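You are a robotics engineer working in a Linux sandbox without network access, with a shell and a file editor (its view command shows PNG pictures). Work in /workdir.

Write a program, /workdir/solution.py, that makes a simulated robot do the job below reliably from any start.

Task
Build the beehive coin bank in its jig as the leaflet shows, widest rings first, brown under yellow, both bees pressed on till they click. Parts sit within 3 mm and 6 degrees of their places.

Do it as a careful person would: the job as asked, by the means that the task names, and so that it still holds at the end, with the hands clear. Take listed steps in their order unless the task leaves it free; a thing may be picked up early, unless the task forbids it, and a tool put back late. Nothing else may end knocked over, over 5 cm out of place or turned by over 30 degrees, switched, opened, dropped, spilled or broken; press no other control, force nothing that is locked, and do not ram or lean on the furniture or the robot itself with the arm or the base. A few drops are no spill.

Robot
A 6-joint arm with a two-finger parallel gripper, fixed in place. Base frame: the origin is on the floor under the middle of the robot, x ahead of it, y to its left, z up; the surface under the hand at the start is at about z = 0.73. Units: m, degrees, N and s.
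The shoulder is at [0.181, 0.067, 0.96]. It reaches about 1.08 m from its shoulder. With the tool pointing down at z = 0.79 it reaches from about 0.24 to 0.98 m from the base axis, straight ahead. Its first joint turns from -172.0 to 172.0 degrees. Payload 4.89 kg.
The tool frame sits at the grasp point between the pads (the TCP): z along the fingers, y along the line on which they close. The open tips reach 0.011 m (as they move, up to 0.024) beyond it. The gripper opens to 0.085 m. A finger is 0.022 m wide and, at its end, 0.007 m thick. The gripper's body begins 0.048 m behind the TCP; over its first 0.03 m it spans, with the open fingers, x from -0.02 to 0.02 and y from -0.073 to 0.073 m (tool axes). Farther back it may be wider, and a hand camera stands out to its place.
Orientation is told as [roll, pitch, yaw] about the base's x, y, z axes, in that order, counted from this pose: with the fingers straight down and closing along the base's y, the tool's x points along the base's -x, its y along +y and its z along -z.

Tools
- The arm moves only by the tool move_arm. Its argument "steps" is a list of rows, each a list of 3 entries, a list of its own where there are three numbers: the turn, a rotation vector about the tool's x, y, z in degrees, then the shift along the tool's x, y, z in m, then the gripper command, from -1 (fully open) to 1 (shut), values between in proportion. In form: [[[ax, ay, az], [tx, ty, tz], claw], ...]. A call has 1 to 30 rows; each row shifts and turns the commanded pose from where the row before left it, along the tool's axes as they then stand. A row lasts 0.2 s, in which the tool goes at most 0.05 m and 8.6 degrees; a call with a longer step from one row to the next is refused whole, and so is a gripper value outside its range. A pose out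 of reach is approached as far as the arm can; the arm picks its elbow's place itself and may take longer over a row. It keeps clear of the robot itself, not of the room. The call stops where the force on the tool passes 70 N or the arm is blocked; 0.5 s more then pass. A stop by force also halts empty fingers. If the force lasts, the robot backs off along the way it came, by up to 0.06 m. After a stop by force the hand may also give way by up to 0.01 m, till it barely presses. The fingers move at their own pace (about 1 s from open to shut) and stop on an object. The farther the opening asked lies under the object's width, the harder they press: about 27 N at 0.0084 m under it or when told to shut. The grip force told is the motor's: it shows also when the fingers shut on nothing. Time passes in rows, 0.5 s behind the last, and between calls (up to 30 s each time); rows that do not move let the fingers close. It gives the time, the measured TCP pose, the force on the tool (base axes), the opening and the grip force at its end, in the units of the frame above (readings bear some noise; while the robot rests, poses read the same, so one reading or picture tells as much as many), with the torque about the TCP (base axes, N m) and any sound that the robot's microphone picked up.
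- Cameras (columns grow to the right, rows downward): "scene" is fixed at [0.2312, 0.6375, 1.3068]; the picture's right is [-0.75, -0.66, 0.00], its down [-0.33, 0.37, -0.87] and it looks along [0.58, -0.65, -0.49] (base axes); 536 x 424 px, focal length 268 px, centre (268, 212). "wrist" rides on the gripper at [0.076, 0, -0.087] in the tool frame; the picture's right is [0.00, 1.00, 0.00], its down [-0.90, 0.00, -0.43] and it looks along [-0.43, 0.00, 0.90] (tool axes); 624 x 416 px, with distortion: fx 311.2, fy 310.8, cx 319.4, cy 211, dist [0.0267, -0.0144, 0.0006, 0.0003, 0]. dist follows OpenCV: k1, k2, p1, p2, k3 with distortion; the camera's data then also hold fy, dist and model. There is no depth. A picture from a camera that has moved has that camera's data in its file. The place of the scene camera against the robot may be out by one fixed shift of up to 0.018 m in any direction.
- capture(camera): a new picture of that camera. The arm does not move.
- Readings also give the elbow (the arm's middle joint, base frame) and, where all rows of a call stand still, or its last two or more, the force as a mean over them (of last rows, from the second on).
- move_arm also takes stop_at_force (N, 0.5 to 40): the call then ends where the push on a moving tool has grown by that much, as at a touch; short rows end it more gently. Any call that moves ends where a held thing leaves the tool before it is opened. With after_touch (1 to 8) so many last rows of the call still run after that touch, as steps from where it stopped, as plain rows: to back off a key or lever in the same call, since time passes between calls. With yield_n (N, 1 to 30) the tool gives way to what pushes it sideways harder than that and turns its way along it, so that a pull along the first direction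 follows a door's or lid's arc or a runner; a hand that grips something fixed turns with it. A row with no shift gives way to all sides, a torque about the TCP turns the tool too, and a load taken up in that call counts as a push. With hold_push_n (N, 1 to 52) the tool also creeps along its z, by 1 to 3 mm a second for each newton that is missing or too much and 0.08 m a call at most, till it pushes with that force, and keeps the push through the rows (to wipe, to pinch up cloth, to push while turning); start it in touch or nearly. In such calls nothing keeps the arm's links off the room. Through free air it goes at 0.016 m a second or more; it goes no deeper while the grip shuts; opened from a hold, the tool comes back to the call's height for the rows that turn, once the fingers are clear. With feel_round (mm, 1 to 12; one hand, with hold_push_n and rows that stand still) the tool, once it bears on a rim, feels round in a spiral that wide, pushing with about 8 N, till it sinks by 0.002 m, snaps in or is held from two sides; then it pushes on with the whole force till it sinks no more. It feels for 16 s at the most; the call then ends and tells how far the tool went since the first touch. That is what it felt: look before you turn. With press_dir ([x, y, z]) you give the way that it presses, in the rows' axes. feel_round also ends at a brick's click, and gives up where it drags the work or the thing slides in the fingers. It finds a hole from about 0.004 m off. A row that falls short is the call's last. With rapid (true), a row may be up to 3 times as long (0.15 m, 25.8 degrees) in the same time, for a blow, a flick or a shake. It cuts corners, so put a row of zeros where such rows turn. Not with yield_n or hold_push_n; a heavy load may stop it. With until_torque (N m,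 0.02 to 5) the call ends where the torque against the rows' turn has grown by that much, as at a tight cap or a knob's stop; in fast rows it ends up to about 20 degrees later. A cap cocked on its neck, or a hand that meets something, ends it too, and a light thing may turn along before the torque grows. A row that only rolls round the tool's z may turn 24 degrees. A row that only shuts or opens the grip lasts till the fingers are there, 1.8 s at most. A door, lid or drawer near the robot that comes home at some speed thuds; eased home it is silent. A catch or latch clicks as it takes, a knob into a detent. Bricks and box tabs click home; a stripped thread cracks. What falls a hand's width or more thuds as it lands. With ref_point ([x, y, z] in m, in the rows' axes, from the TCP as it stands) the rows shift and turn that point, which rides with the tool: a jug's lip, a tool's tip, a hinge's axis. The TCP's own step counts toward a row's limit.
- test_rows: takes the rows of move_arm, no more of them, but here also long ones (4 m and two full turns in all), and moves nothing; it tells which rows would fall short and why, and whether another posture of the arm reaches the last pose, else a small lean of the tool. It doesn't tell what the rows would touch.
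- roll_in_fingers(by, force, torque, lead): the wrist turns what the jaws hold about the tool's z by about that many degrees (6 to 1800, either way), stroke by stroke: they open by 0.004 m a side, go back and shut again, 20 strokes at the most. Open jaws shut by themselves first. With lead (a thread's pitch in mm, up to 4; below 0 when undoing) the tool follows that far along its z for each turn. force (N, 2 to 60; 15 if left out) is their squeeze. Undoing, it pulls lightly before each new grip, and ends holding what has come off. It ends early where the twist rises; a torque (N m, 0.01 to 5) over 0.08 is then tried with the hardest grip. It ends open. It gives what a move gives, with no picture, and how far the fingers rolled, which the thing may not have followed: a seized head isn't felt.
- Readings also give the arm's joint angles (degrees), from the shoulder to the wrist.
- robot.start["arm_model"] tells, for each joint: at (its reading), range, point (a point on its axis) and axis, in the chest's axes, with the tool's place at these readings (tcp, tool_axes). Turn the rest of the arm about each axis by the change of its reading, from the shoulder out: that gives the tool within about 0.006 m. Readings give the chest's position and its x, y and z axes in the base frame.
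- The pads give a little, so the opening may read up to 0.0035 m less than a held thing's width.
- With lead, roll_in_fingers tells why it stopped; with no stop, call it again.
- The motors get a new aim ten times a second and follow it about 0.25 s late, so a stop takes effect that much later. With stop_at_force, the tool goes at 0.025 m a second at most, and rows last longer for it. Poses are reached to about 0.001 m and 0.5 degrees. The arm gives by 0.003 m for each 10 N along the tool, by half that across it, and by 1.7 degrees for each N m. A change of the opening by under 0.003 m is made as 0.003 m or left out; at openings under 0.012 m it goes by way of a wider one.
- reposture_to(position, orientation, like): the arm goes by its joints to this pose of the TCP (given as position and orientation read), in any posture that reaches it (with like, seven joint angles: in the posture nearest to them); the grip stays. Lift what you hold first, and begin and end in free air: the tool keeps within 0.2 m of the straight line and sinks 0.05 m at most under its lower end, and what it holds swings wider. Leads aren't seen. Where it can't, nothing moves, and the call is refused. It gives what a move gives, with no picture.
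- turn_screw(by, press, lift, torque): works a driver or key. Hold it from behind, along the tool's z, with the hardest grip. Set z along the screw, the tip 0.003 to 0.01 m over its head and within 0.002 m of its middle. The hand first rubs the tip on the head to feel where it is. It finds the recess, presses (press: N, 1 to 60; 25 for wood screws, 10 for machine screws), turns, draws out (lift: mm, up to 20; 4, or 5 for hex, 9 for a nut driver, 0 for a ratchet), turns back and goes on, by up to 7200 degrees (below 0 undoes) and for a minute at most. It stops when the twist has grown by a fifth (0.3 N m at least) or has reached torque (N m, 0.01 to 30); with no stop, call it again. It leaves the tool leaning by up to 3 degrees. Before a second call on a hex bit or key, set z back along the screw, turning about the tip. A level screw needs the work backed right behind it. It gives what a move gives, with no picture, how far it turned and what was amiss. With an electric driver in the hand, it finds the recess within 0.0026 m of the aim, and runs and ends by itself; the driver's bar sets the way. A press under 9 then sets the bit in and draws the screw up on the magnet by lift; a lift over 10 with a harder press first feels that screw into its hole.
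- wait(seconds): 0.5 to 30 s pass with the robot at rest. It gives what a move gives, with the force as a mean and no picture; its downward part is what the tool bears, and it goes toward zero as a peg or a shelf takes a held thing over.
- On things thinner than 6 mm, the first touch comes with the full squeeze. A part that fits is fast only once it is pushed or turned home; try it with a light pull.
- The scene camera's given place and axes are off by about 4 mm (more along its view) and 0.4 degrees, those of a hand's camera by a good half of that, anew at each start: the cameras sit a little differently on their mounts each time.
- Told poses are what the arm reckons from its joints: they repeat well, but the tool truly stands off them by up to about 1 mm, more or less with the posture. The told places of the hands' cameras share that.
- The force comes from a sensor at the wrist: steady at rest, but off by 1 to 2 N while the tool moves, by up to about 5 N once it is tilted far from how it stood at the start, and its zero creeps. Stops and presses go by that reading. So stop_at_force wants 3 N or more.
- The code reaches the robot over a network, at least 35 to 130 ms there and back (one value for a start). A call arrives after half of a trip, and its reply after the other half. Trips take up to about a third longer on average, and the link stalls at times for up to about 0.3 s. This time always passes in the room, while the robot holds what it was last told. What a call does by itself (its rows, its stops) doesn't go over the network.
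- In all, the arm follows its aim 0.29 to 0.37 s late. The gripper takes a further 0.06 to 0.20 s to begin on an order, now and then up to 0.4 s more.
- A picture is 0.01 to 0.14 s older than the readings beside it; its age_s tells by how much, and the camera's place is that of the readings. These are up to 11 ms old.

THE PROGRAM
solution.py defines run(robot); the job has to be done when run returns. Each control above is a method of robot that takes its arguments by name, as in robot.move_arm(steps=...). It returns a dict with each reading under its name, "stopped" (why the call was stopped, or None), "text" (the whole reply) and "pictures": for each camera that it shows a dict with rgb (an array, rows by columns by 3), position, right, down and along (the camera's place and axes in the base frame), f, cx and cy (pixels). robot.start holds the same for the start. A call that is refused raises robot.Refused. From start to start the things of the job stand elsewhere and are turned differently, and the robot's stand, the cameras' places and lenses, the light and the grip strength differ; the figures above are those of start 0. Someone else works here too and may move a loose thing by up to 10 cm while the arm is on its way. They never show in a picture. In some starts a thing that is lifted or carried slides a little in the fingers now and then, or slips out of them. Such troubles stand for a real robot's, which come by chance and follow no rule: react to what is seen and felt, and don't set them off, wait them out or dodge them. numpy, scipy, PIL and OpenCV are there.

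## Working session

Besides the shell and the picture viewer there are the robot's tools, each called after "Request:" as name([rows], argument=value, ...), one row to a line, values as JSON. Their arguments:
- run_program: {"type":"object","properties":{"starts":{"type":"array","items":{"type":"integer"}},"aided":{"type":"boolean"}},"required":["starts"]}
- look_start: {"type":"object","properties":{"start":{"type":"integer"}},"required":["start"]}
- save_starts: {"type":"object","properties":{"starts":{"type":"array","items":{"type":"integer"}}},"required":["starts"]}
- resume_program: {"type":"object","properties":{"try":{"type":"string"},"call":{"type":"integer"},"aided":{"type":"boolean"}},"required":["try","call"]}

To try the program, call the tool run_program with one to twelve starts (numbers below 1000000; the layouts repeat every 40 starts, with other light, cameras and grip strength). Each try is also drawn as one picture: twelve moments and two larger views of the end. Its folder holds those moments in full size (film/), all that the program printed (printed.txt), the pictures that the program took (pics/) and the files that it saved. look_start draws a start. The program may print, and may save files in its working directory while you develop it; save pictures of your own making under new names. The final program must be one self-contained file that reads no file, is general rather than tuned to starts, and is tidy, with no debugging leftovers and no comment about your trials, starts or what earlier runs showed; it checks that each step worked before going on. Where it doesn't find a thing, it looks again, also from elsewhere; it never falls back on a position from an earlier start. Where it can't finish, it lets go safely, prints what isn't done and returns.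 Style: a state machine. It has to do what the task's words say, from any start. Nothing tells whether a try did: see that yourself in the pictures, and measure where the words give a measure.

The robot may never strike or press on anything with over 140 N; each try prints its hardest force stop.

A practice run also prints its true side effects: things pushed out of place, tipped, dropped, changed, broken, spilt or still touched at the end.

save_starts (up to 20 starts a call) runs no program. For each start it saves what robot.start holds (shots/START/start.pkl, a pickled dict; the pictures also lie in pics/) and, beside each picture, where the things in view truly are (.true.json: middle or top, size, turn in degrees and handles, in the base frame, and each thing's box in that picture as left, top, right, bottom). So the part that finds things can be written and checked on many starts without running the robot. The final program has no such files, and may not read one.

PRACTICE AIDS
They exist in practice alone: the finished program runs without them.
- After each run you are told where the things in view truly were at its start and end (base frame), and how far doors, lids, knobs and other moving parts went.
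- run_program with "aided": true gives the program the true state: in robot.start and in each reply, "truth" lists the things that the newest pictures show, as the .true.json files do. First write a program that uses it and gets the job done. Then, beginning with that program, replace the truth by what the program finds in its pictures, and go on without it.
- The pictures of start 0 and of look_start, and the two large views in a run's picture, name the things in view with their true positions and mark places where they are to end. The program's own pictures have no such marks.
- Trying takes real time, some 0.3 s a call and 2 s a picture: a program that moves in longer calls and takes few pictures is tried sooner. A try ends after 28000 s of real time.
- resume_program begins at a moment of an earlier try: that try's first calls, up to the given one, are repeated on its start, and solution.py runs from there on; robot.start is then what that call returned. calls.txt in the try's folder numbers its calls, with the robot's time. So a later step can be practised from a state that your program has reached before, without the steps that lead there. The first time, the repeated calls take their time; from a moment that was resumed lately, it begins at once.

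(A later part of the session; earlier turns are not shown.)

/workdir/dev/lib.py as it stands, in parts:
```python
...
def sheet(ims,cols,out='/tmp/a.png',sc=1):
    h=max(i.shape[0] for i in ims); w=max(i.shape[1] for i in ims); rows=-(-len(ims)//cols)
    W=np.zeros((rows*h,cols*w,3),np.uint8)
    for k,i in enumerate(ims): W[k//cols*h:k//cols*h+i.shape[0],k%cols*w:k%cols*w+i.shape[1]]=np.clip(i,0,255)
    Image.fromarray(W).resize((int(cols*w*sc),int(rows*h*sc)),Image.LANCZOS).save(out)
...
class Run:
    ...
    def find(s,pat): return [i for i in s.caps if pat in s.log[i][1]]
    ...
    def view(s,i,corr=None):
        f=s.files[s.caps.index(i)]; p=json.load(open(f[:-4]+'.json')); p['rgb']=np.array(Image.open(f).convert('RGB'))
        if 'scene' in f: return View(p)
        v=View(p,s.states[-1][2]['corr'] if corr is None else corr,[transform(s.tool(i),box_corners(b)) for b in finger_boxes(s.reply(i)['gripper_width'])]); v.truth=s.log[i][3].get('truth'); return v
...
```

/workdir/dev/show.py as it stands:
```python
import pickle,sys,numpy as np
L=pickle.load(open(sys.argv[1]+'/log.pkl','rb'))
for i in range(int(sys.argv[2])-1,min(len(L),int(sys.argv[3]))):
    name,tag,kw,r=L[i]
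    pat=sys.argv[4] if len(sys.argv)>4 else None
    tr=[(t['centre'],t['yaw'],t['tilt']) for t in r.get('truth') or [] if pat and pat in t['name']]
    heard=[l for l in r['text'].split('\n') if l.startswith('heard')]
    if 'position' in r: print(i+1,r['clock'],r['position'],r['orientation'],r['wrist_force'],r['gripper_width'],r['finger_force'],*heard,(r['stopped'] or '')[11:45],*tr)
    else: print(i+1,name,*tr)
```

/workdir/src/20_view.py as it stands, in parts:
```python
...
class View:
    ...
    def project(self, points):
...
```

Request:
run_program(starts=[10,12,15,16,17,18,19,20,21,22,23,24], aided=true)

```text
start 10: the program ran to its end; ended at 356 s after 204 calls; force stops 0; side effects: none; picture: runs/013_start10/film.png
truly, at the start (base frame, m): widest brown ring middle [0.785, -0.333, 0.756], turned -90.0 degrees; widest yellow ring middle [0.785, 0.233, 0.756], turned -90.0 degrees; wide brown ring middle [0.848, 0.122, 0.756], turned -90.0 degrees; wide yellow ring middle [0.848, -0.222, 0.756], turned -90.0 degrees; narrow brown ring middle [0.7, -0.222, 0.756], turned -90.0 degrees; narrow yellow ring middle [0.7, 0.122, 0.756], turned -90.0 degrees; narrowest brown ring middle [0.64, 0.233, 0.756], turned -90.0 degrees; narrowest yellow ring middle [0.64, -0.333, 0.756], turned -90.0 degrees; slotted hive roof middle [0.622, -0.05, 0.756], turned -90.0 degrees; pink card flower middle [0.855, -0.095, 0.776], turned -90.0 degrees; blue card flower middle [0.855, -0.005, 0.776], turned -90.0 degrees; bee cap middle [0.622, 0.032, 0.763], turned -90.0 degrees; bee cap middle [0.622, -0.132, 0.763], turned -90.0 degrees; hive plinth middle [0.74, -0.05, 0.82], turned -90.0 degrees; beehive board middle [0.74, -0.05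, 0.747], turned -90.0 degrees
truly, at the end (base frame, m): widest brown ring middle [0.739, -0.05, 0.774], turned -90.0 degrees; widest yellow ring middle [0.74, -0.05, 0.786], turned -90.0 degrees; wide brown ring middle [0.739, -0.051, 0.798], turned -90.0 degrees; wide yellow ring middle [0.74, -0.051, 0.81], turned -90.0 degrees; narrow brown ring middle [0.74, -0.051, 0.822], turned -90.0 degrees; narrow yellow ring middle [0.739, -0.051, 0.834], turned -90.0 degrees; narrowest brown ring middle [0.74, -0.051, 0.846], turned -90.0 degrees; narrowest yellow ring middle [0.739, -0.051, 0.858], turned -90.0 degrees; slotted hive roof middle [0.739, -0.05, 0.87], turned -90.0 degrees; pink card flower middle [0.704, 0.018, 0.782], turned -90.0 degrees; blue card flower middle [0.704, -0.118, 0.782], turned -89.0 degrees; bee cap middle [0.74, -0.028, 0.891], turned -90.0 degrees; bee cap middle [0.74, -0.072, 0.891], turned -90.0 degrees; hive plinth middle [0.74, -0.05, 0.82], turned -90.0 degrees; beehive board middle [0.74, -0.05, 0.747], turned -90.0 degrees
The beehive is built.
last: finish clock 355.9

start 12: the program ran to its end; ended at 461 s after 280 calls; force stops 0; side effects: hive pink broken; picture: runs/013_start12/film.png
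truly, at the start (base frame, m): widest brown ring middle [0.785, -0.233, 0.756], turned -90.0 degrees; widest yellow ring middle [0.785, 0.333, 0.756], turned -90.0 degrees; wide brown ring middle [0.848, 0.222, 0.756], turned -90.0 degrees; wide yellow ring middle [0.848, -0.122, 0.756], turned -90.0 degrees; narrow brown ring middle [0.7, -0.122, 0.756], turned -90.0 degrees; narrow yellow ring middle [0.7, 0.222, 0.756], turned -90.0 degrees; narrowest brown ring middle [0.64, 0.333, 0.756], turned -90.0 degrees; narrowest yellow ring middle [0.64, -0.233, 0.756], turned -90.0 degrees; slotted hive roof middle [0.622, 0.05, 0.756], turned -90.0 degrees; pink card flower middle [0.855, 0.005, 0.776], turned -90.0 degrees; blue card flower middle [0.855, 0.095, 0.776], turned -90.0 degrees; bee cap middle [0.622, 0.132, 0.763], turned -90.0 degrees; bee cap middle [0.622, -0.032, 0.763], turned -90.0 degrees
truly, at the end (base frame, m): widest brown ring middle [0.741, 0.049, 0.774], turned -90.0 degrees; widest yellow ring middle [0.741, 0.05, 0.786], turned -90.0 degrees; wide brown ring middle [0.741, 0.05, 0.798], turned -90.0 degrees; wide yellow ring middle [0.741, 0.05, 0.81], turned -90.0 degrees; narrow brown ring middle [0.741, 0.049, 0.822], turned -91.0 degrees; narrow yellow ring middle [0.741, 0.05, 0.834], turned -90.0 degrees; narrowest brown ring middle [0.741, 0.049, 0.846], turned -90.0 degrees; narrowest yellow ring middle [0.74, 0.05, 0.858], turned -91.0 degrees; slotted hive roof middle [0.741, 0.05, 0.87], turned -90.0 degrees; pink card flower middle [0.602, 0.094, 0.776], turned -124.0 degrees; blue card flower middle [0.855, 0.095, 0.776], turned -90.0 degrees; bee cap middle [0.74, 0.072, 0.891], turned -89.0 degrees; bee cap middle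 [0.74, 0.028, 0.891], turned -90.0 degrees; hive plinth middle [0.74, 0.05, 0.82], turned -90.0 degrees; beehive board middle [0.74, 0.05, 0.747], turned -90.0 degrees
Giving up: the pink flower could not be fitted.
Not done: pink flower, blue flower
last: find grasp carry align insert verify search find grasp carry align insert verify search find grasp find find search find search find search find search find search find search find search find search find search find search find finish clock 461.0

start 15: the program ran to its end; ended at 359 s after 204 calls; force stops 0; side effects: none; picture: runs/013_start15/film.png
truly, at the start (base frame, m): widest brown ring middle [0.735, -0.233, 0.756], turned -90.0 degrees; widest yellow ring middle [0.735, 0.333, 0.756], turned -90.0 degrees; wide brown ring middle [0.798, 0.222, 0.756], turned -90.0 degrees; wide yellow ring middle [0.798, -0.122, 0.756], turned -90.0 degrees; narrow brown ring middle [0.65, -0.122, 0.756], turned -90.0 degrees; narrow yellow ring middle [0.65, 0.222, 0.756], turned -90.0 degrees; narrowest brown ring middle [0.59, 0.333, 0.756], turned -90.0 degrees; narrowest yellow ring middle [0.59, -0.233, 0.756], turned -90.0 degrees; slotted hive roof middle [0.572, 0.05, 0.756], turned -90.0 degrees; pink card flower middle [0.805, 0.005, 0.776], turned -90.0 degrees; blue card flower middle [0.805, 0.095, 0.776], turned -90.0 degrees; bee cap middle [0.572, 0.132, 0.763], turned -90.0 degrees; bee cap middle [0.572, -0.032, 0.763], turned -90.0 degrees
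truly, at the end (base frame, m): widest brown ring middle [0.691, 0.049, 0.774], turned -90.0 degrees; widest yellow ring middle [0.691, 0.049, 0.786], turned -90.0 degrees; wide brown ring middle [0.691, 0.049, 0.798], turned -90.0 degrees; wide yellow ring middle [0.691, 0.049, 0.81], turned -90.0 degrees; narrow brown ring middle [0.691, 0.05, 0.822], turned -90.0 degrees; narrow yellow ring middle [0.691, 0.049, 0.834], turned -90.0 degrees; narrowest brown ring middle [0.69, 0.049, 0.846], turned -90.0 degrees; narrowest yellow ring middle [0.69, 0.049, 0.858], turned -90.0 degrees; slotted hive roof middle [0.69, 0.05, 0.87], turned -90.0 degrees; pink card flower middle [0.655, 0.118, 0.782], turned -90.0 degrees; blue card flower middle [0.654, -0.018, 0.782], turned -90.0 degrees; bee cap middle [0.69, 0.072, 0.891], turned -90.0 degrees; bee cap middle [0.69, 0.028, 0.891], turned -90.0 degrees; hive plinth middle [0.69, 0.05, 0.82], turned -90.0 degrees; beehive board middle [0.69, 0.05, 0.747], turned -90.0 degrees
The beehive is built.
last: finish clock 359.1

start 16: the program ran to its end; ended at 369 s after 215 calls; force stops 0; side effects: none; picture: runs/013_start16/film.png
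truly, at the start (base frame, m): widest brown ring middle [0.885, -0.233, 0.756], turned -90.0 degrees; widest yellow ring middle [0.885, 0.333, 0.756], turned -90.0 degrees; wide brown ring middle [0.948, 0.222, 0.756], turned -90.0 degrees; wide yellow ring middle [0.948, -0.122, 0.756], turned -90.0 degrees; narrow brown ring middle [0.8, -0.122, 0.756], turned -90.0 degrees; narrow yellow ring middle [0.8, 0.222, 0.756], turned -90.0 degrees; narrowest brown ring middle [0.74, 0.333, 0.756], turned -90.0 degrees; narrowest yellow ring middle [0.74, -0.233, 0.756], turned -90.0 degrees; slotted hive roof middle [0.722, 0.05, 0.756], turned -90.0 degrees; pink card flower middle [0.955, 0.005, 0.776], turned -90.0 degrees; blue card flower middle [0.955, 0.095, 0.776], turned -90.0 degrees; bee cap middle [0.722, 0.132, 0.763], turned -90.0 degrees; bee cap middle [0.722, -0.032, 0.763], turned -90.0 degrees; hive plinth middle [0.84, 0.05, 0.82], turned -90.0 degrees; beehive board middle [0.84, 0.05, 0.747], turned -90.0 degrees
truly, at the end (base frame, m): widest brown ring middle [0.84, 0.049, 0.774], turned -90.0 degrees; widest yellow ring middle [0.839, 0.05, 0.786], turned -90.0 degrees; wide brown ring middle [0.84, 0.05, 0.798], turned -90.0 degrees; wide yellow ring middle [0.84, 0.05, 0.81], turned -90.0 degrees; narrow brown ring middle [0.84, 0.05, 0.822], turned -90.0 degrees; narrow yellow ring middle [0.84, 0.05, 0.834], turned -90.0 degrees; narrowest brown ring middle [0.839, 0.05, 0.846], turned -90.0 degrees; narrowest yellow ring middle [0.84, 0.049, 0.858], turned -90.0 degrees; slotted hive roof middle [0.84, 0.05, 0.87], turned -90.0 degrees; pink card flower middle [0.803, 0.118, 0.782], turned -90.0 degrees; blue card flower middle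 [0.804, -0.018, 0.782], turned -90.0 degrees; bee cap middle [0.84, 0.072, 0.891], turned -90.0 degrees; bee cap middle [0.84, 0.028, 0.891], turned -90.0 degrees; hive plinth middle [0.84, 0.05, 0.82], turned -90.0 degrees; beehive board middle [0.84, 0.05, 0.747], turned -90.0 degrees
narrowest yellow ring find grasp find find grasp carry align insert verify next_part
The beehive is built.
last: finish clock 369.2

start 17: the program ran to its end; ended at 475 s after 290 calls; force stops 0; side effects: none; picture: runs/013_start17/film.png
truly, at the start (base frame, m): widest brown ring middle [0.785, -0.233, 0.756], turned -90.0 degrees; widest yellow ring middle [0.785, 0.333, 0.756], turned -90.0 degrees; wide brown ring middle [0.848, 0.222, 0.756], turned -90.0 degrees; wide yellow ring middle [0.848, -0.122, 0.756], turned -90.0 degrees; narrow brown ring middle [0.7, -0.122, 0.756], turned -90.0 degrees; narrow yellow ring middle [0.7, 0.222, 0.756], turned -90.0 degrees; narrowest brown ring middle [0.64, 0.333, 0.756], turned -90.0 degrees; narrowest yellow ring middle [0.64, -0.233, 0.756], turned -90.0 degrees; slotted hive roof middle [0.622, 0.05, 0.756], turned -90.0 degrees; pink card flower middle [0.855, 0.005, 0.776], turned -90.0 degrees; blue card flower middle [0.855, 0.095, 0.776], turned -90.0 degrees; bee cap middle [0.622, 0.132, 0.763], turned -90.0 degrees; bee cap middle [0.622, -0.032, 0.763], turned -90.0 degrees
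truly, at the end (base frame, m): widest brown ring middle [0.74, 0.05, 0.774], turned -90.0 degrees; widest yellow ring middle [0.741, 0.05, 0.786], turned -90.0 degrees; wide brown ring middle [0.74, 0.05, 0.798], turned -90.0 degrees; wide yellow ring middle [0.74, 0.051, 0.81], turned -90.0 degrees; narrow brown ring middle [0.74, 0.051, 0.822], turned -90.0 degrees; narrow yellow ring middle [0.74, 0.05, 0.834], turned -90.0 degrees; narrowest brown ring middle [0.74, 0.05, 0.846], turned -90.0 degrees; narrowest yellow ring middle [0.741, 0.051, 0.858], turned -90.0 degrees; slotted hive roof middle [0.74, 0.05, 0.87], turned -90.0 degrees; pink card flower middle [0.669, 0.122, 0.76], turned 170.0 degrees; blue card flower middle [0.855, 0.095, 0.776], turned -90.0 degrees; bee cap middle [0.74, 0.072, 0.891], turned -90.0 degrees; bee cap middle [0.74, 0.028, 0.891], turned -89.0 degrees; hive plinth middle [0.74, 0.05, 0.82], turned -90.0 degrees; beehive board middle [0.74, 0.05, 0.747], turned -90.0 degrees
Giving up: the pink flower could not be fitted.
Not done: pink flower, blue flower
last: find grasp carry align insert verify search find grasp carry align insert align insert align insert recover verify search find search find search find search find search find search find search find search find search find search find search find search find search find finish clock 475.0

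start 18: the program ran to its end; ended at 359 s after 208 calls; force stops 0; side effects: none; picture: runs/013_start18/film.png
truly, at the start (base frame, m): widest brown ring middle [0.835, -0.283, 0.756], turned -90.0 degrees; widest yellow ring middle [0.835, 0.283, 0.756], turned -90.0 degrees; wide brown ring middle [0.898, 0.172, 0.756], turned -90.0 degrees; wide yellow ring middle [0.898, -0.172, 0.756], turned -90.0 degrees; narrow brown ring middle [0.75, -0.172, 0.756], turned -90.0 degrees; narrow yellow ring middle [0.75, 0.172, 0.756], turned -90.0 degrees; narrowest brown ring middle [0.69, 0.283, 0.756], turned -90.0 degrees; narrowest yellow ring middle [0.69, -0.283, 0.756], turned -90.0 degrees; slotted hive roof middle [0.672, 0.0, 0.756], turned -90.0 degrees; pink card flower middle [0.905, -0.045, 0.776], turned -90.0 degrees; blue card flower middle [0.905, 0.045, 0.776], turned -90.0 degrees; bee cap middle [0.672, 0.082, 0.763], turned -90.0 degrees; bee cap middle [0.672, -0.082, 0.763], turned -90.0 degrees; hive plinth middle [0.79, 0.0, 0.82], turned -90.0 degrees
truly, at the end (base frame, m): widest brown ring middle [0.79, -0.001, 0.774], turned -90.0 degrees; widest yellow ring middle [0.791, 0.0, 0.786], turned -90.0 degrees; wide brown ring middle [0.79, 0.0, 0.798], turned -90.0 degrees; wide yellow ring middle [0.791, 0.0, 0.81], turned -90.0 degrees; narrow brown ring middle [0.79, 0.0, 0.822], turned -90.0 degrees; narrow yellow ring middle [0.791, -0.001, 0.834], turned -90.0 degrees; narrowest brown ring middle [0.79, -0.001, 0.846], turned -90.0 degrees; narrowest yellow ring middle [0.791, -0.001, 0.858], turned -90.0 degrees; slotted hive roof middle [0.791, 0.0, 0.87], turned -90.0 degrees; pink card flower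 middle [0.755, 0.068, 0.782], turned -93.0 degrees; blue card flower middle [0.754, -0.068, 0.782], turned -90.0 degrees; bee cap middle [0.79, 0.022, 0.891], turned -90.0 degrees; bee cap middle [0.79, -0.022, 0.891], turned -89.0 degrees; hive plinth middle [0.79, 0.0, 0.82], turned -90.0 degrees; beehive board middle [0.79, 0.0, 0.747], turned -90.0 degrees
roof find find grasp carry align insert verify next_part
The beehive is built.
last: finish clock 358.5

start 19: the program ran to its end; ended at 347 s after 204 calls; force stops 0; side effects: none; picture: runs/013_start19/film.png
truly, at the start (base frame, m): widest brown ring middle [0.835, -0.283, 0.756], turned -90.0 degrees; widest yellow ring middle [0.835, 0.283, 0.756], turned -90.0 degrees; wide brown ring middle [0.898, 0.172, 0.756], turned -90.0 degrees; wide yellow ring middle [0.898, -0.172, 0.756], turned -90.0 degrees; narrow brown ring middle [0.75, -0.172, 0.756], turned -90.0 degrees; narrow yellow ring middle [0.75, 0.172, 0.756], turned -90.0 degrees; narrowest brown ring middle [0.69, 0.283, 0.756], turned -90.0 degrees; narrowest yellow ring middle [0.69, -0.283, 0.756], turned -90.0 degrees; slotted hive roof middle [0.672, 0.0, 0.756], turned -90.0 degrees; pink card flower middle [0.905, -0.045, 0.776], turned -90.0 degrees; blue card flower middle [0.905, 0.045, 0.776], turned -90.0 degrees; bee cap middle [0.672, 0.082, 0.763], turned -90.0 degrees; bee cap middle [0.672, -0.082, 0.763], turned -90.0 degrees
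truly, at the end (base frame, m): widest brown ring middle [0.79, 0.0, 0.774], turned -90.0 degrees; widest yellow ring middle [0.79, -0.001, 0.786], turned -90.0 degrees; wide brown ring middle [0.79, -0.001, 0.798], turned -90.0 degrees; wide yellow ring middle [0.79, 0.0, 0.81], turned -90.0 degrees; narrow brown ring middle [0.79, -0.001, 0.822], turned -90.0 degrees; narrow yellow ring middle [0.79, 0.0, 0.834], turned -90.0 degrees; narrowest brown ring middle [0.789, -0.001, 0.846], turned -90.0 degrees; narrowest yellow ring middle [0.79, 0.0, 0.858], turned -90.0 degrees; slotted hive roof middle [0.79, -0.001, 0.87], turned -90.0 degrees; pink card flower middle [0.754, 0.068, 0.782], turned -90.0 degrees; blue card flower middle [0.753, -0.068, 0.782], turned -90.0 degrees; bee cap middle [0.79, 0.022, 0.891], turned -90.0 degrees; bee cap middle [0.79, -0.022, 0.891], turned -90.0 degrees; hive plinth middle [0.79, 0.0, 0.82], turned -90.0 degrees; beehive board middle [0.79, 0.0, 0.747], turned -90.0 degrees
The beehive is built.
last: finish clock 346.9

start 20: the program ran to its end; ended at 350 s after 204 calls; force stops 0; side effects: none; picture: runs/013_start20/film.png
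truly, at the start (base frame, m): widest brown ring middle [0.785, -0.333, 0.756], turned -90.0 degrees; widest yellow ring middle [0.785, 0.233, 0.756], turned -90.0 degrees; wide brown ring middle [0.848, 0.122, 0.756], turned -90.0 degrees; wide yellow ring middle [0.848, -0.222, 0.756], turned -90.0 degrees; narrow brown ring middle [0.7, -0.222, 0.756], turned -90.0 degrees; narrow yellow ring middle [0.7, 0.122, 0.756], turned -90.0 degrees; narrowest brown ring middle [0.64, 0.233, 0.756], turned -90.0 degrees; narrowest yellow ring middle [0.64, -0.333, 0.756], turned -90.0 degrees; slotted hive roof middle [0.622, -0.05, 0.756], turned -90.0 degrees; pink card flower middle [0.855, -0.095, 0.776], turned -90.0 degrees; blue card flower middle [0.855, -0.005, 0.776], turned -90.0 degrees; bee cap middle [0.622, 0.032, 0.763], turned -90.0 degrees; bee cap middle [0.622, -0.132, 0.763], turned -90.0 degrees
truly, at the end (base frame, m): widest brown ring middle [0.741, -0.051, 0.774], turned -90.0 degrees; widest yellow ring middle [0.74, -0.05, 0.786], turned -90.0 degrees; wide brown ring middle [0.74, -0.051, 0.798], turned -90.0 degrees; wide yellow ring middle [0.741, -0.05, 0.81], turned -90.0 degrees; narrow brown ring middle [0.741, -0.051, 0.822], turned -90.0 degrees; narrow yellow ring middle [0.74, -0.051, 0.834], turned -90.0 degrees; narrowest brown ring middle [0.74, -0.051, 0.846], turned -90.0 degrees; narrowest yellow ring middle [0.74, -0.051, 0.858], turned -90.0 degrees; slotted hive roof middle [0.739, -0.05, 0.87], turned -90.0 degrees; pink card flower middle [0.704, 0.018, 0.782], turned -90.0 degrees; blue card flower middle [0.704, -0.118, 0.782], turned -87.0 degrees; bee cap middle [0.74, -0.028, 0.891], turned -90.0 degrees; bee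 cap middle [0.74, -0.072, 0.891], turned -90.0 degrees; hive plinth middle [0.74, -0.05, 0.82], turned -90.0 degrees; beehive board middle [0.74, -0.05, 0.747], turned -90.0 degrees
The beehive is built.
last: finish clock 349.9

start 21: the program ran to its end; ended at 462 s after 277 calls; force stops 0; side effects: none; picture: runs/013_start21/film.png
truly, at the start (base frame, m): widest brown ring middle [0.785, -0.233, 0.756], turned -90.0 degrees; widest yellow ring middle [0.785, 0.333, 0.756], turned -90.0 degrees; wide brown ring middle [0.848, 0.222, 0.756], turned -90.0 degrees; wide yellow ring middle [0.848, -0.122, 0.756], turned -90.0 degrees; narrow brown ring middle [0.7, -0.122, 0.756], turned -90.0 degrees; narrow yellow ring middle [0.7, 0.222, 0.756], turned -90.0 degrees; narrowest brown ring middle [0.64, 0.333, 0.756], turned -90.0 degrees; narrowest yellow ring middle [0.64, -0.233, 0.756], turned -90.0 degrees; slotted hive roof middle [0.622, 0.05, 0.756], turned -90.0 degrees; pink card flower middle [0.855, 0.005, 0.776], turned -90.0 degrees; blue card flower middle [0.855, 0.095, 0.776], turned -90.0 degrees; bee cap middle [0.622, 0.132, 0.763], turned -90.0 degrees; bee cap middle [0.622, -0.032, 0.763], turned -90.0 degrees; hive plinth middle [0.74, 0.05, 0.82], turned -90.0 degrees; beehive board middle [0.74, 0.05, 0.747], turned -90.0 degrees
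truly, at the end (base frame, m): widest brown ring middle [0.74, 0.049, 0.774], turned -90.0 degrees; widest yellow ring middle [0.74, 0.05, 0.786], turned -90.0 degrees; wide brown ring middle [0.741, 0.05, 0.798], turned -90.0 degrees; wide yellow ring middle [0.74, 0.049, 0.81], turned -90.0 degrees; narrow brown ring middle [0.74, 0.05, 0.822], turned -90.0 degrees; narrow yellow ring middle [0.74, 0.05, 0.834], turned -90.0 degrees; narrowest brown ring middle [0.74, 0.05, 0.846], turned -90.0 degrees; narrowest yellow ring middle [0.74, 0.05, 0.858], turned -90.0 degrees; slotted hive roof middle [0.74, 0.05, 0.87], turned -90.0 degrees; pink card flower middle [0.775, -0.017, 0.794], turned -90.0 degrees; blue card flower middle [0.855, 0.095, 0.776], turned -90.0 degrees; bee cap middle [0.74, 0.028, 0.891], turned -90.0 degrees; bee cap middle [0.74, 0.072, 0.891], turned -90.0 degrees; beehive leaflet middle [1.015, 0.053, 0.863], turned -89.0 degrees; hive plinth middle [0.74, 0.05, 0.82], turned -90.0 degrees; beehive board middle [0.74, 0.05, 0.747], turned -90.0 degrees
Giving up: the pink flower could not be fitted.
Not done: pink flower, blue flower
last: find grasp carry align insert align insert align insert recover verify search find find grasp find grasp find grasp find grasp find grasp find grasp find grasp find grasp find grasp find grasp find grasp find grasp find finish clock 462.3

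start 22: the program ran to its end; ended at 355 s after 206 calls; force stops 0; side effects: hive pink broken; picture: runs/013_start22/film.png
truly, at the start (base frame, m): widest brown ring middle [0.785, -0.233, 0.756], turned -90.0 degrees; widest yellow ring middle [0.785, 0.333, 0.756], turned -90.0 degrees; wide brown ring middle [0.848, 0.222, 0.756], turned -90.0 degrees; wide yellow ring middle [0.848, -0.122, 0.756], turned -90.0 degrees; narrow brown ring middle [0.7, -0.122, 0.756], turned -90.0 degrees; narrow yellow ring middle [0.7, 0.222, 0.756], turned -90.0 degrees; narrowest brown ring middle [0.64, 0.333, 0.756], turned -90.0 degrees; narrowest yellow ring middle [0.64, -0.233, 0.756], turned -90.0 degrees; slotted hive roof middle [0.622, 0.05, 0.756], turned -90.0 degrees; pink card flower middle [0.855, 0.005, 0.776], turned -90.0 degrees; blue card flower middle [0.855, 0.095, 0.776], turned -90.0 degrees; bee cap middle [0.622, 0.132, 0.763], turned -90.0 degrees; bee cap middle [0.622, -0.032, 0.763], turned -90.0 degrees
truly, at the end (base frame, m): widest brown ring middle [0.74, 0.049, 0.774], turned -90.0 degrees; widest yellow ring middle [0.74, 0.05, 0.786], turned -90.0 degrees; wide brown ring middle [0.74, 0.049, 0.798], turned -90.0 degrees; wide yellow ring middle [0.741, 0.051, 0.81], turned -90.0 degrees; narrow brown ring middle [0.74, 0.051, 0.822], turned -90.0 degrees; narrow yellow ring middle [0.741, 0.05, 0.834], turned -90.0 degrees; narrowest brown ring middle [0.74, 0.05, 0.846], turned -90.0 degrees; narrowest yellow ring middle [0.741, 0.05, 0.858], turned -90.0 degrees; slotted hive roof middle [0.741, 0.051, 0.87], turned -90.0 degrees; pink card flower middle [0.704, 0.119, 0.782], turned -90.0 degrees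; blue card flower middle [0.704, -0.017, 0.782], turned -90.0 degrees; bee cap middle [0.74, 0.072, 0.891], turned -90.0 degrees; bee cap middle [0.74, 0.028, 0.891], turned -90.0 degrees; hive plinth middle [0.74, 0.05, 0.82], turned -90.0 degrees; beehive board middle [0.74, 0.05, 0.747], turned -90.0 degrees
The beehive is built.
last: finish clock 354.9

start 23: the program ran to its end; ended at 76 s after 24 calls; force stops 1, the hardest at 70 N; side effects: none; picture: runs/013_start23/film.png
truly, at the start (base frame, m): widest brown ring middle [0.835, -0.283, 0.756], turned -90.0 degrees; widest yellow ring middle [0.835, 0.283, 0.756], turned -90.0 degrees; wide brown ring middle [0.898, 0.172, 0.756], turned -90.0 degrees; wide yellow ring middle [0.898, -0.172, 0.756], turned -90.0 degrees; narrow brown ring middle [0.75, -0.172, 0.756], turned -90.0 degrees; narrow yellow ring middle [0.75, 0.172, 0.756], turned -90.0 degrees; narrowest brown ring middle [0.69, 0.283, 0.756], turned -90.0 degrees; narrowest yellow ring middle [0.69, -0.283, 0.756], turned -90.0 degrees; slotted hive roof middle [0.672, 0.0, 0.756], turned -90.0 degrees; pink card flower middle [0.905, -0.045, 0.776], turned -90.0 degrees; blue card flower middle [0.905, 0.045, 0.776], turned -90.0 degrees; bee cap middle [0.672, 0.082, 0.763], turned -90.0 degrees; bee cap middle [0.672, -0.082, 0.763], turned -90.0 degrees
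truly, at the end (base frame, m): widest brown ring middle [0.835, -0.283, 0.756], turned -90.0 degrees; widest yellow ring middle [0.835, 0.283, 0.756], turned -90.0 degrees; wide brown ring middle [0.898, 0.172, 0.756], turned -90.0 degrees; wide yellow ring middle [0.898, -0.172, 0.756], turned -90.0 degrees; narrow brown ring middle [0.75, -0.172, 0.756], turned -90.0 degrees; narrow yellow ring middle [0.75, 0.172, 0.756], turned -90.0 degrees; narrowest brown ring middle [0.69, 0.283, 0.756], turned -90.0 degrees; narrowest yellow ring middle [0.69, -0.283, 0.756], turned -90.0 degrees; slotted hive roof middle [0.688, -0.036, 0.756], turned -88.0 degrees; pink card flower middle [0.905, -0.045, 0.776], turned -90.0 degrees; blue card flower middle [0.905, 0.045, 0.776], turned -90.0 degrees; bee cap middle [0.672, 0.082, 0.763], turned -90.0 degrees; bee cap middle [0.672, -0.082, 0.763], turned -90.0 degrees; hive plinth middle [0.79, 0.0, 0.82], turned -90.0 degrees; beehive board middle [0.79, 0.0, 0.747], turned -90.0 degrees
Giving up: the widest brown ring is nowhere to be seen.
Not done: widest brown ring, widest yellow ring, wide brown ring, wide yellow ring, narrow brown ring, narrow yellow ring, narrowest brown ring, narrowest yellow ring, roof, right bee, left bee, pink flower, blue flower
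last: find search finish clock 75.6

start 24: the program ran to its end; ended at 77 s after 24 calls; force stops 1, the hardest at 70 N; side effects: none; picture: runs/013_start24/film.png
truly, at the start (base frame, m): widest brown ring middle [0.735, -0.333, 0.756], turned -90.0 degrees; widest yellow ring middle [0.735, 0.233, 0.756], turned -90.0 degrees; wide brown ring middle [0.798, 0.122, 0.756], turned -90.0 degrees; wide yellow ring middle [0.798, -0.222, 0.756], turned -90.0 degrees; narrow brown ring middle [0.65, -0.222, 0.756], turned -90.0 degrees; narrow yellow ring middle [0.65, 0.122, 0.756], turned -90.0 degrees; narrowest brown ring middle [0.59, 0.233, 0.756], turned -90.0 degrees; narrowest yellow ring middle [0.59, -0.333, 0.756], turned -90.0 degrees; slotted hive roof middle [0.572, -0.05, 0.756], turned -90.0 degrees; pink card flower middle [0.805, -0.095, 0.776], turned -90.0 degrees; blue card flower middle [0.805, -0.005, 0.776], turned -90.0 degrees; bee cap middle [0.572, 0.032, 0.763], turned -90.0 degrees; hive plinth middle [0.69, -0.05, 0.82], turned -90.0 degrees; beehive board middle [0.69, -0.05, 0.747], turned -90.0 degrees
truly, at the end (base frame, m): widest brown ring middle [0.735, -0.333, 0.756], turned -90.0 degrees; widest yellow ring middle [0.735, 0.233, 0.756], turned -90.0 degrees; wide brown ring middle [0.798, 0.122, 0.756], turned -90.0 degrees; wide yellow ring middle [0.798, -0.222, 0.756], turned -90.0 degrees; narrow brown ring middle [0.65, -0.222, 0.756], turned -90.0 degrees; narrow yellow ring middle [0.65, 0.122, 0.756], turned -90.0 degrees; narrowest brown ring middle [0.59, 0.233, 0.756], turned -90.0 degrees; narrowest yellow ring middle [0.59, -0.333, 0.756], turned -90.0 degrees; slotted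 hive roof middle [0.572, -0.05, 0.756], turned -90.0 degrees; pink card flower middle [0.805, -0.095, 0.776], turned -90.0 degrees; blue card flower middle [0.805, -0.005, 0.776], turned -90.0 degrees; bee cap middle [0.572, 0.032, 0.763], turned -90.0 degrees; bee cap middle [0.572, -0.132, 0.763], turned -90.0 degrees; hive plinth middle [0.69, -0.05, 0.82], turned -90.0 degrees; beehive board middle [0.69, -0.05, 0.747], turned -90.0 degrees
Giving up: the widest brown ring is nowhere to be seen.
Not done: widest brown ring, widest yellow ring, wide brown ring, wide yellow ring, narrow brown ring, narrow yellow ring, narrowest brown ring, narrowest yellow ring, roof, right bee, left bee, pink flower, blue flower
last: find search finish clock 77.0
```

```bash
cd /workdir; for s in 23 24; do cat runs/013_start$s/trace.txt | cut -c1-170; python3 dev/show.py runs/013_start$s 1 17 | cut -c1-150; done
```

```text
   1    0.0 cpu 1.0 find_plinth:                     w85.3 f0.0  
  16   29.4 cpu 3.1 calibrate:                       w0.0 f0.2 site [796.7  -1.  749.2] 1.01 mount [ -1.3 -59.9 107.5] [-11.2   4.  -13.5] 
  16   29.4 cpu25.9 survey:                          w0.0 f0.2 - - - - - - - - - + + - - 
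  16   29.4 cpu 0.0 next_part:                       w0.0 f0.2  
  16   29.4 cpu 0.0 find:widest brown ring           w0.0 f0.2  
  23   72.9 cpu 2.5 search:widest brown ring         w84.8 f0.0  
  24   75.6 cpu 0.0 finish:widest brown ring         w84.8 f0.1  
1 capture
2 4.4 [0.759, -0.0117, 1.0397] [0.2, 0.0, 0.1] [-0.1, -0.6, 0.4] 0.0853 0.0 
3 capture
4 9.0 [0.7575, -0.0022, 1.0399] [-0.1, -0.1, 89.0] [0.0, -0.6, 0.2] 0.0853 0.0 
5 capture
6 14.6 [0.7572, -0.0021, 1.0404] [-0.1, -0.1, -90.8] [-0.3, -0.7, 0.2] 0.0853 0.0 
7 capture
8 16.8 [0.7572, -0.0021, 1.0403] [-0.1, -0.1, -90.8] [-0.2, -0.7, 0.3] 0.0 17.7 
9 18.4 [0.712, -0.0018, 0.8702] [-0.1, -0.1, -90.8] [-0.5, -0.7, 0.4] 0.0 18.2 
10 capture
11 24.0 [0.712, -0.0014, 0.8703] [0.0, 0.1, 88.9] [-0.3, -0.5, 0.2] 0.0 18.1 
12 capture
13 26.3 [0.7325, -0.0023, 0.7913] [0.4, 0.1, 90.3] [2.0, -0.1, 3.3] 0.0004 0.8 row 4: the force on the tool passe
14 27.3 [0.732, -0.0026, 0.7913] [0.5, -0.1, 90.3] [0.7, 0.3, 2.2] 0.0 0.3 row 1: the force on the tool chang
15 28.3 [0.732, -0.0027, 0.7912] [0.6, -0.1, 90.3] [-0.1, -0.2, 1.3] 0.0 0.0 row 2: the force on the tool chang
16 29.4 [0.7424, -0.0011, 0.8015] [0.1, -0.2, 91.4] [-0.4, -0.5, 0.1] 0.0 0.2 
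17 58.1 [0.7425, -0.0012, 0.8016] [0.1, -0.2, 91.3] [-0.2, -0.4, 0.0] 0.0853 0.1 
   1    0.0 cpu 0.8 find_plinth:                     w85.2 f0.1  
  16   28.5 cpu 3.1 calibrate:                       w0.0 f19.5 site [695.  -48.6 749.6] 1.19 mount [ -0.3 -37.8  68.5] [ -6.2   5.4 -11.9] 
  16   28.5 cpu27.9 survey:                          w0.0 f19.5 - - - - - - - - - + + - - 
  16   28.5 cpu 0.0 next_part:                       w0.0 f19.5  
  16   28.5 cpu 0.0 find:widest brown ring           w0.0 f19.5  
  23   74.3 cpu 2.8 search:widest brown ring         w85.2 f0.1  
  24   77.0 cpu 0.0 finish:widest brown ring         w85.2 f0.0  
1 capture
2 3.2 [0.659, -0.048, 1.0397] [0.1, 0.0, 0.0] [0.0, -0.2, 0.2] 0.0852 0.0 
3 capture
4 7.9 [0.6595, -0.0512, 1.0401] [0.1, -0.1, 89.8] [0.6, -0.1, -0.1] 0.0852 0.0 
5 capture
6 13.7 [0.6597, -0.051, 1.04] [-0.1, -0.1, -90.0] [0.4, -0.2, 0.3] 0.0852 0.1 
7 capture
8 15.7 [0.6597, -0.051, 1.04] [-0.1, -0.1, -90.0] [0.0, 0.1, 0.3] 0.0 19.7 
9 17.4 [0.6143, -0.0509, 0.8694] [-0.1, -0.1, -90.0] [0.1, 0.0, 0.1] 0.0 19.2 
10 capture
11 23.0 [0.6144, -0.0514, 0.8696] [-0.1, -0.2, 89.9] [0.3, 0.2, 0.5] 0.0 19.4 
12 capture
13 25.3 [0.6387, -0.0503, 0.7917] [0.2, -0.1, 90.0] [-0.1, -0.5, 0.4] 0.0 19.6 row 4: the force on the tool passe
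14 26.3 [0.6388, -0.0503, 0.7916] [0.1, -0.1, 90.0] [-0.4, -0.2, 0.6] 0.0 19.2 row 1: the force on the tool chang
15 27.4 [0.6387, -0.0503, 0.7916] [0.1, -0.1, 90.0] [0.1, -0.3, 0.1] 0.0 19.7 row 2: the force on the tool chang
16 28.5 [0.6445, -0.0489, 0.8292] [0.1, -0.1, 90.5] [-0.2, 0.0, -0.2] 0.0 19.5 
17 59.2 [0.6445, -0.049, 0.8291] [0.1, -0.1, 90.5] [0.0, 0.2, -0.2] 0.0852 0.1 
```

```bash
cd /workdir && for s in 22 12; do echo == $s; n=$(grep "find:pink" runs/013_start$s/trace.txt | head -1 | awk '{print $1}'); grep -E "pink" runs/013_start$s/trace.txt | head -8 | cut -c1-130; python3 dev/show.py runs/013_start$s $n $((n+15)) pink | cut -c1-190; done
```

```text
== 22
 173  306.5 cpu 0.4 find:pink flower                 w44.8 f0.0 err [ 0.6  0.4 -0.3] yaw 0.3 tilt 0.0/0 
 178  313.8 cpu 0.1 grasp:pink flower                w23.7 f1.7 held [-0.   0.  58.8]  
 180  319.3 cpu 0.1 carry:pink flower                w23.7 f0.8 held [-0.   0.  58.8]  
 181  319.3 cpu 0.1 align:pink flower                w23.7 f0.8 held [-0.   0.  59.2] err [ 0.1 -0.6 -1.2] yaw 0.2 tilt 0.0/0 
 184  323.7 cpu 0.0 insert:pink flower               w37.1 f0.1  
 187  326.6 cpu 0.2 verify:pink flower               w37.1 f0.1  
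 187  326.6 cpu 0.0 next_part:pink flower            w37.1 f0.1  
173 capture ([0.855, 0.005, 0.776], -90.0, 0)
174 307.9 [0.8552, 0.0052, 0.8402] [0.0, 0.0, 90.2] [0.8, -0.1, 0.1] 0.0448 0.0  ([0.855, 0.005, 0.776], -90.0, 0)
175 310.1 [0.8552, 0.0054, 0.8087] [0.0, 0.0, 90.2] [0.6, 0.0, 0.4] 0.0448 0.1  ([0.855, 0.005, 0.776], -90.0, 0)
176 311.4 [0.8552, 0.0054, 0.8091] [0.0, 0.0, 90.2] [0.7, -0.2, 0.9] 0.0262 1.5  ([0.855, 0.005, 0.776], -90.0, 0)
177 312.9 [0.8552, 0.0054, 0.8083] [0.0, 0.0, 90.2] [0.7, -0.2, 0.0] 0.0237 1.1 row 1: the held thing left the too ([0.855, 0.005, 0.776], -90.0, 0)
178 313.8 [0.8552, 0.0054, 0.8085] [-0.1, 0.0, 90.2] [0.7, -0.2, -0.2] 0.0237 1.7  ([0.855, 0.005, 0.776], -90.0, 0)
179 315.4 [0.855, 0.0051, 0.8242] [0.0, 0.0, 90.2] [0.4, 0.0, -0.2] 0.0237 0.9  ([0.855, 0.005, 0.792], -90.0, 0)
180 319.3 [0.7041, 0.1184, 0.838] [0.0, 0.0, 90.2] [0.0, 0.2, 0.1] 0.0237 0.8  ([0.704, 0.118, 0.806], -90.0, 0)
181 capture ([0.704, 0.119, 0.806], -90.0, 0)
182 320.6 [0.704, 0.1185, 0.8363] [0.0, 0.0, 90.2] [0.5, -0.1, -0.1] 0.0237 1.3  ([0.704, 0.119, 0.804], -90.0, 0)
183 322.4 [0.7046, 0.1183, 0.812] [-0.1, 0.0, 90.2] [0.4, -0.1, 2.2] 0.023 1.8  ([0.704, 0.119, 0.782], -90.0, 0)
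184 323.7 [0.7046, 0.1184, 0.8107] [-0.1, 0.0, 90.2] [0.6, 0.5, 0.2] 0.0371 0.1  ([0.705, 0.119, 0.782], -90.0, 0)
185 325.0 [0.7043, 0.1185, 0.8191] [-0.1, 0.0, 90.2] [0.4, -0.5, -0.2] 0.0371 0.1  ([0.704, 0.119, 0.782], -90.0, 0)
186 326.6 [0.704, 0.1189, 0.9237] [-0.1, 0.0, 90.2] [0.6, 0.0, -0.6] 0.0371 0.1  ([0.704, 0.119, 0.782], -90.0, 0)
187 capture ([0.704, 0.119, 0.782], -90.0, 0)
188 327.9 [0.704, 0.119, 0.9235] [-0.1, 0.0, 90.2] [0.7, 0.0, -0.3] 0.0445 0.1  ([0.704, 0.119, 0.782], -90.0, 0)
== 12
 173  292.3 cpu 0.4 find:pink flower                 w43.9 f0.0 err [ 0.1  0.2 -0.3] yaw 0.1 tilt 0.0/0 
 178  299.7 cpu 0.1 grasp:pink flower                w23.5 f2.3 held [ 0.3  0.  59.5]  
 180  305.0 cpu 0.1 carry:pink flower                w23.5 f2.1 held [ 0.3  0.  59.5]  
 181  305.0 cpu 0.1 align:pink flower                w23.5 f2.1 held [ 0.3  0.  59.6] err [ 0.3 -0.5 -0. ] yaw -0.1 tilt 0.4/1 
 184  309.1 cpu 0.0 insert:pink flower               w37.2 f0.0  
 187  311.8 cpu 0.2 verify:pink flower               w37.2 f0.0  
 190  316.7 cpu 0.3 search:pink flower               w85.2 f0.0 err [-1.3 -1.3 -6.3] yaw -1.4 tilt 0.0/9 
 193  322.4 cpu 0.3 find:pink flower                 w44.4 f0.1 err [-2.4 -0.8 -6.3] yaw -1.5 tilt 0.0/9 
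173 capture ([0.855, 0.005, 0.776], -90.0, 0)
174 293.7 [0.8552, 0.0055, 0.8396] [0.0, 0.2, 90.0] [-0.1, 0.2, 0.6] 0.0439 0.1  ([0.855, 0.005, 0.776], -90.0, 0)
175 295.8 [0.8554, 0.0055, 0.8088] [0.0, -0.3, 90.0] [-0.2, 0.6, 0.9] 0.0439 0.0  ([0.855, 0.005, 0.776], -90.0, 0)
176 297.0 [0.8554, 0.0055, 0.809] [0.0, -0.3, 90.0] [0.4, 0.5, 1.5] 0.0269 0.9  ([0.855, 0.005, 0.776], -90.0, 1)
177 298.9 [0.8553, 0.0055, 0.809] [0.0, -0.4, 90.0] [-0.1, 0.5, 1.1] 0.0269 2.1 row 1: the held thing left the too ([0.855, 0.005, 0.776], -90.0, 1)
178 299.7 [0.8553, 0.0055, 0.8092] [0.0, -0.4, 90.0] [0.1, 0.1, 0.9] 0.0235 2.3  ([0.855, 0.005, 0.776], -90.0, 1)
179 301.2 [0.8548, 0.0056, 0.8247] [0.0, -0.4, 90.0] [-0.5, 0.4, -0.1] 0.0235 2.1  ([0.855, 0.005, 0.792], -90.0, 1)
180 305.0 [0.7044, 0.119, 0.8396] [0.2, 0.3, 89.9] [0.5, 0.5, 0.7] 0.0235 2.1  ([0.704, 0.119, 0.806], -90.0, 1)
181 capture ([0.704, 0.119, 0.806], -90.0, 1)
182 306.3 [0.7043, 0.1191, 0.8364] [0.1, -0.2, 89.9] [-0.4, 0.1, 0.9] 0.0235 1.8  ([0.704, 0.119, 0.803], -90.0, 1)
183 307.9 [0.7047, 0.1191, 0.8137] [0.1, -0.2, 89.9] [-0.5, 0.3, 3.4] 0.0235 2.3  ([0.704, 0.119, 0.782], -90.0, 2)
184 309.1 [0.7038, 0.1188, 0.8119] [0.1, 0.3, 89.9] [0.0, 0.4, 0.5] 0.0372 0.0  ([0.702, 0.117, 0.782], -90.0, 7)
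185 310.4 [0.7037, 0.1188, 0.8195] [0.1, 0.3, 89.9] [0.1, 0.0, -0.3] 0.0372 0.0  ([0.702, 0.116, 0.782], -90.0, 9)
186 311.8 [0.7038, 0.1189, 0.9238] [0.0, 0.3, 89.9] [-0.2, 0.2, 0.4] 0.0372 0.0  ([0.702, 0.116, 0.782], -90.0, 9)
187 capture ([0.702, 0.116, 0.782], -90.0, 9)
188 313.4 [0.7038, 0.1188, 0.9237] [0.1, 0.3, 89.9] [0.1, -0.1, 0.4] 0.0852 0.0  ([0.702, 0.116, 0.782], -90.0, 9)
```

```bash
cd /workdir && cat > /tmp/t.py <<'E'
exec(open('/workdir/dev/lib.py').read())
ims=[]
for s in (22,12,17,21):
    R=Run(f'/workdir/runs/013_start{s}')
    for pat in ('find:pink','align:pink','verify:pink'):
        i=R.find(pat)[0]; v=R.view(i)
        t=[t for t in v.truth if 'pink' in t['name']][0]; print(s,pat,t['centre'],t['tilt'],t['size'])
        u=v.project(np.array(t['centre'])+[0,0,0.015]).astype(int); u=np.clip(u,70,[550,345])
        ims.append(cv2.resize(v.image[u[1]-70:u[1]+70,u[0]-70:u[0]+70]*1.3,None,fx=2,fy=2,interpolation=cv2.INTER_CUBIC))
sheet(ims,6,sc=0.9)
E
python3 /tmp/t.py; for s in 17 21; do echo == $s; n=$(grep "find:pink" runs/013_start$s/trace.txt | head -1 | awk '{print $1}'); python3 dev/show.py runs/013_start$s $((n+2)) $((n+14)) pink | cut -c1-170; done
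```

```text
22 find:pink [0.855, 0.005, 0.776] 0 [0.031, 0.031, 0.052]
22 align:pink [0.704, 0.119, 0.806] 0 [0.031, 0.031, 0.052]
22 verify:pink [0.704, 0.119, 0.782] 0 [0.031, 0.031, 0.052]
12 find:pink [0.855, 0.005, 0.776] 0 [0.031, 0.031, 0.052]
12 align:pink [0.704, 0.119, 0.806] 1 [0.031, 0.031, 0.052]
12 verify:pink [0.702, 0.116, 0.782] 9 [0.031, 0.031, 0.052]
17 find:pink [0.855, 0.005, 0.776] 0 [0.031, 0.031, 0.052]
17 align:pink [0.704, 0.119, 0.807] 1 [0.031, 0.031, 0.052]
17 verify:pink [0.702, 0.119, 0.782] 7 [0.031, 0.031, 0.052]
21 find:pink [0.855, 0.005, 0.776] 0 [0.031, 0.031, 0.052]
21 align:pink [0.775, -0.018, 0.806] 0 [0.031, 0.031, 0.052]
21 verify:pink [0.775, -0.017, 0.794] 0 [0.031, 0.031, 0.052]
== 17
175 300.3 [0.8555, 0.0053, 0.8087] [0.0, 0.1, 90.3] [0.0, -0.8, 1.0] 0.0435 0.0  ([0.855, 0.005, 0.776], -90.0, 0)
176 301.6 [0.8555, 0.0053, 0.809] [0.0, 0.1, 90.3] [0.0, -0.7, 2.0] 0.0265 0.9  ([0.855, 0.005, 0.776], -90.0, 1)
177 302.6 [0.8555, 0.0053, 0.8092] [0.0, 0.1, 90.3] [-0.3, -0.9, 1.5] 0.0235 2.8  ([0.855, 0.005, 0.776], -90.0, 1)
178 304.1 [0.855, 0.0051, 0.8243] [0.0, 0.1, 90.3] [0.1, -0.2, 0.0] 0.0235 2.6  ([0.855, 0.005, 0.791], -90.0, 1)
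179 308.0 [0.7038, 0.1192, 0.8394] [0.0, 0.1, 90.3] [0.5, 0.1, 0.7] 0.0235 3.0  ([0.704, 0.119, 0.807], -90.0, 1)
180 capture ([0.704, 0.119, 0.807], -90.0, 1)
181 309.2 [0.704, 0.1192, 0.8365] [0.0, 0.1, 90.3] [-0.1, -0.1, 0.9] 0.0235 2.7  ([0.704, 0.119, 0.803], -90.0, 1)
182 310.9 [0.7049, 0.1191, 0.8144] [0.1, -0.2, 90.3] [-0.4, -0.6, 4.8] 0.0235 3.4  ([0.704, 0.119, 0.782], -90.0, 1)
183 312.1 [0.7041, 0.1186, 0.8123] [0.1, -0.3, 90.3] [0.4, -0.3, 1.1] 0.0371 0.1  ([0.702, 0.119, 0.782], -90.0, 5)
184 313.4 [0.7039, 0.1189, 0.8203] [0.1, -0.3, 90.3] [0.3, -0.4, 0.3] 0.0371 0.2  ([0.702, 0.119, 0.782], -90.0, 5)
185 314.9 [0.7043, 0.1192, 0.9241] [0.1, -0.3, 90.3] [0.4, -0.5, 0.5] 0.0371 0.1  ([0.702, 0.119, 0.782], -90.0, 7)
186 capture ([0.702, 0.119, 0.782], -90.0, 7)
187 316.7 [0.7043, 0.1192, 0.9242] [0.1, -0.3, 90.3] [0.2, -0.4, 0.3] 0.0847 0.2  ([0.702, 0.119, 0.782], -90.0, 7)
== 21
175 317.9 [0.8553, 0.0062, 0.8087] [-0.2, 0.1, 90.1] [0.1, -0.7, 0.3] 0.0435 0.0  ([0.855, 0.005, 0.776], -90.0, 0)
176 319.3 [0.8554, 0.0062, 0.8087] [0.2, -0.2, 90.1] [-0.4, -0.6, 0.0] 0.0265 1.5  ([0.855, 0.005, 0.776], -90.0, 0)
177 320.6 [0.8553, 0.0062, 0.809] [-0.2, 0.2, 90.1] [-0.4, -1.2, 0.4] 0.0232 4.1  ([0.855, 0.005, 0.776], -90.0, 0)
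178 322.2 [0.8552, 0.0062, 0.8247] [-0.2, 0.1, 90.1] [-0.1, -0.2, -1.1] 0.0232 4.3  ([0.855, 0.005, 0.792], -90.0, 0)
179 325.6 [0.7752, -0.0165, 0.8391] [0.0, -0.1, 90.1] [0.2, 0.0, -0.1] 0.0232 4.1  ([0.775, -0.018, 0.806], -90.0, 0)
180 capture ([0.775, -0.018, 0.806], -90.0, 0)
181 327.0 [0.7761, -0.0171, 0.8369] [0.0, -0.1, 90.1] [-0.1, -0.5, 0.1] 0.0232 3.6  ([0.776, -0.018, 0.804], -90.0, 0)
182 328.5 [0.7766, -0.0174, 0.8265] [0.0, -0.1, 90.1] [0.2, -0.1, -0.3] 0.0232 4.0 row 5: the force on the tool chang ([0.776, -0.018, 0.794], -90.0, 0)
183 329.6 [0.776, -0.0168, 0.84] [0.0, -0.1, 90.1] [-0.2, -0.4, -0.5] 0.0232 3.8  ([0.776, -0.018, 0.808], -90.0, 0)
184 capture ([0.776, -0.018, 0.808], -90.0, 0)
185 331.0 [0.7758, -0.0166, 0.836] [0.0, -0.1, 90.1] [-0.1, -0.7, -0.4] 0.0232 3.6  ([0.776, -0.018, 0.804], -90.0, 0)
186 332.5 [0.7762, -0.0166, 0.8257] [-0.2, -0.1, 90.1] [0.4, -0.3, 0.0] 0.0232 0.1 row 5: the force on the tool chang ([0.776, -0.018, 0.795], -90.0, 1)
187 333.3 [0.7755, -0.0172, 0.8383] [-0.1, -0.1, 90.1] [0.4, -0.6, -0.2] 0.0248 7.3 row 2: the held thing left the too ([0.776, -0.017, 0.798], -90.0, 1)
```

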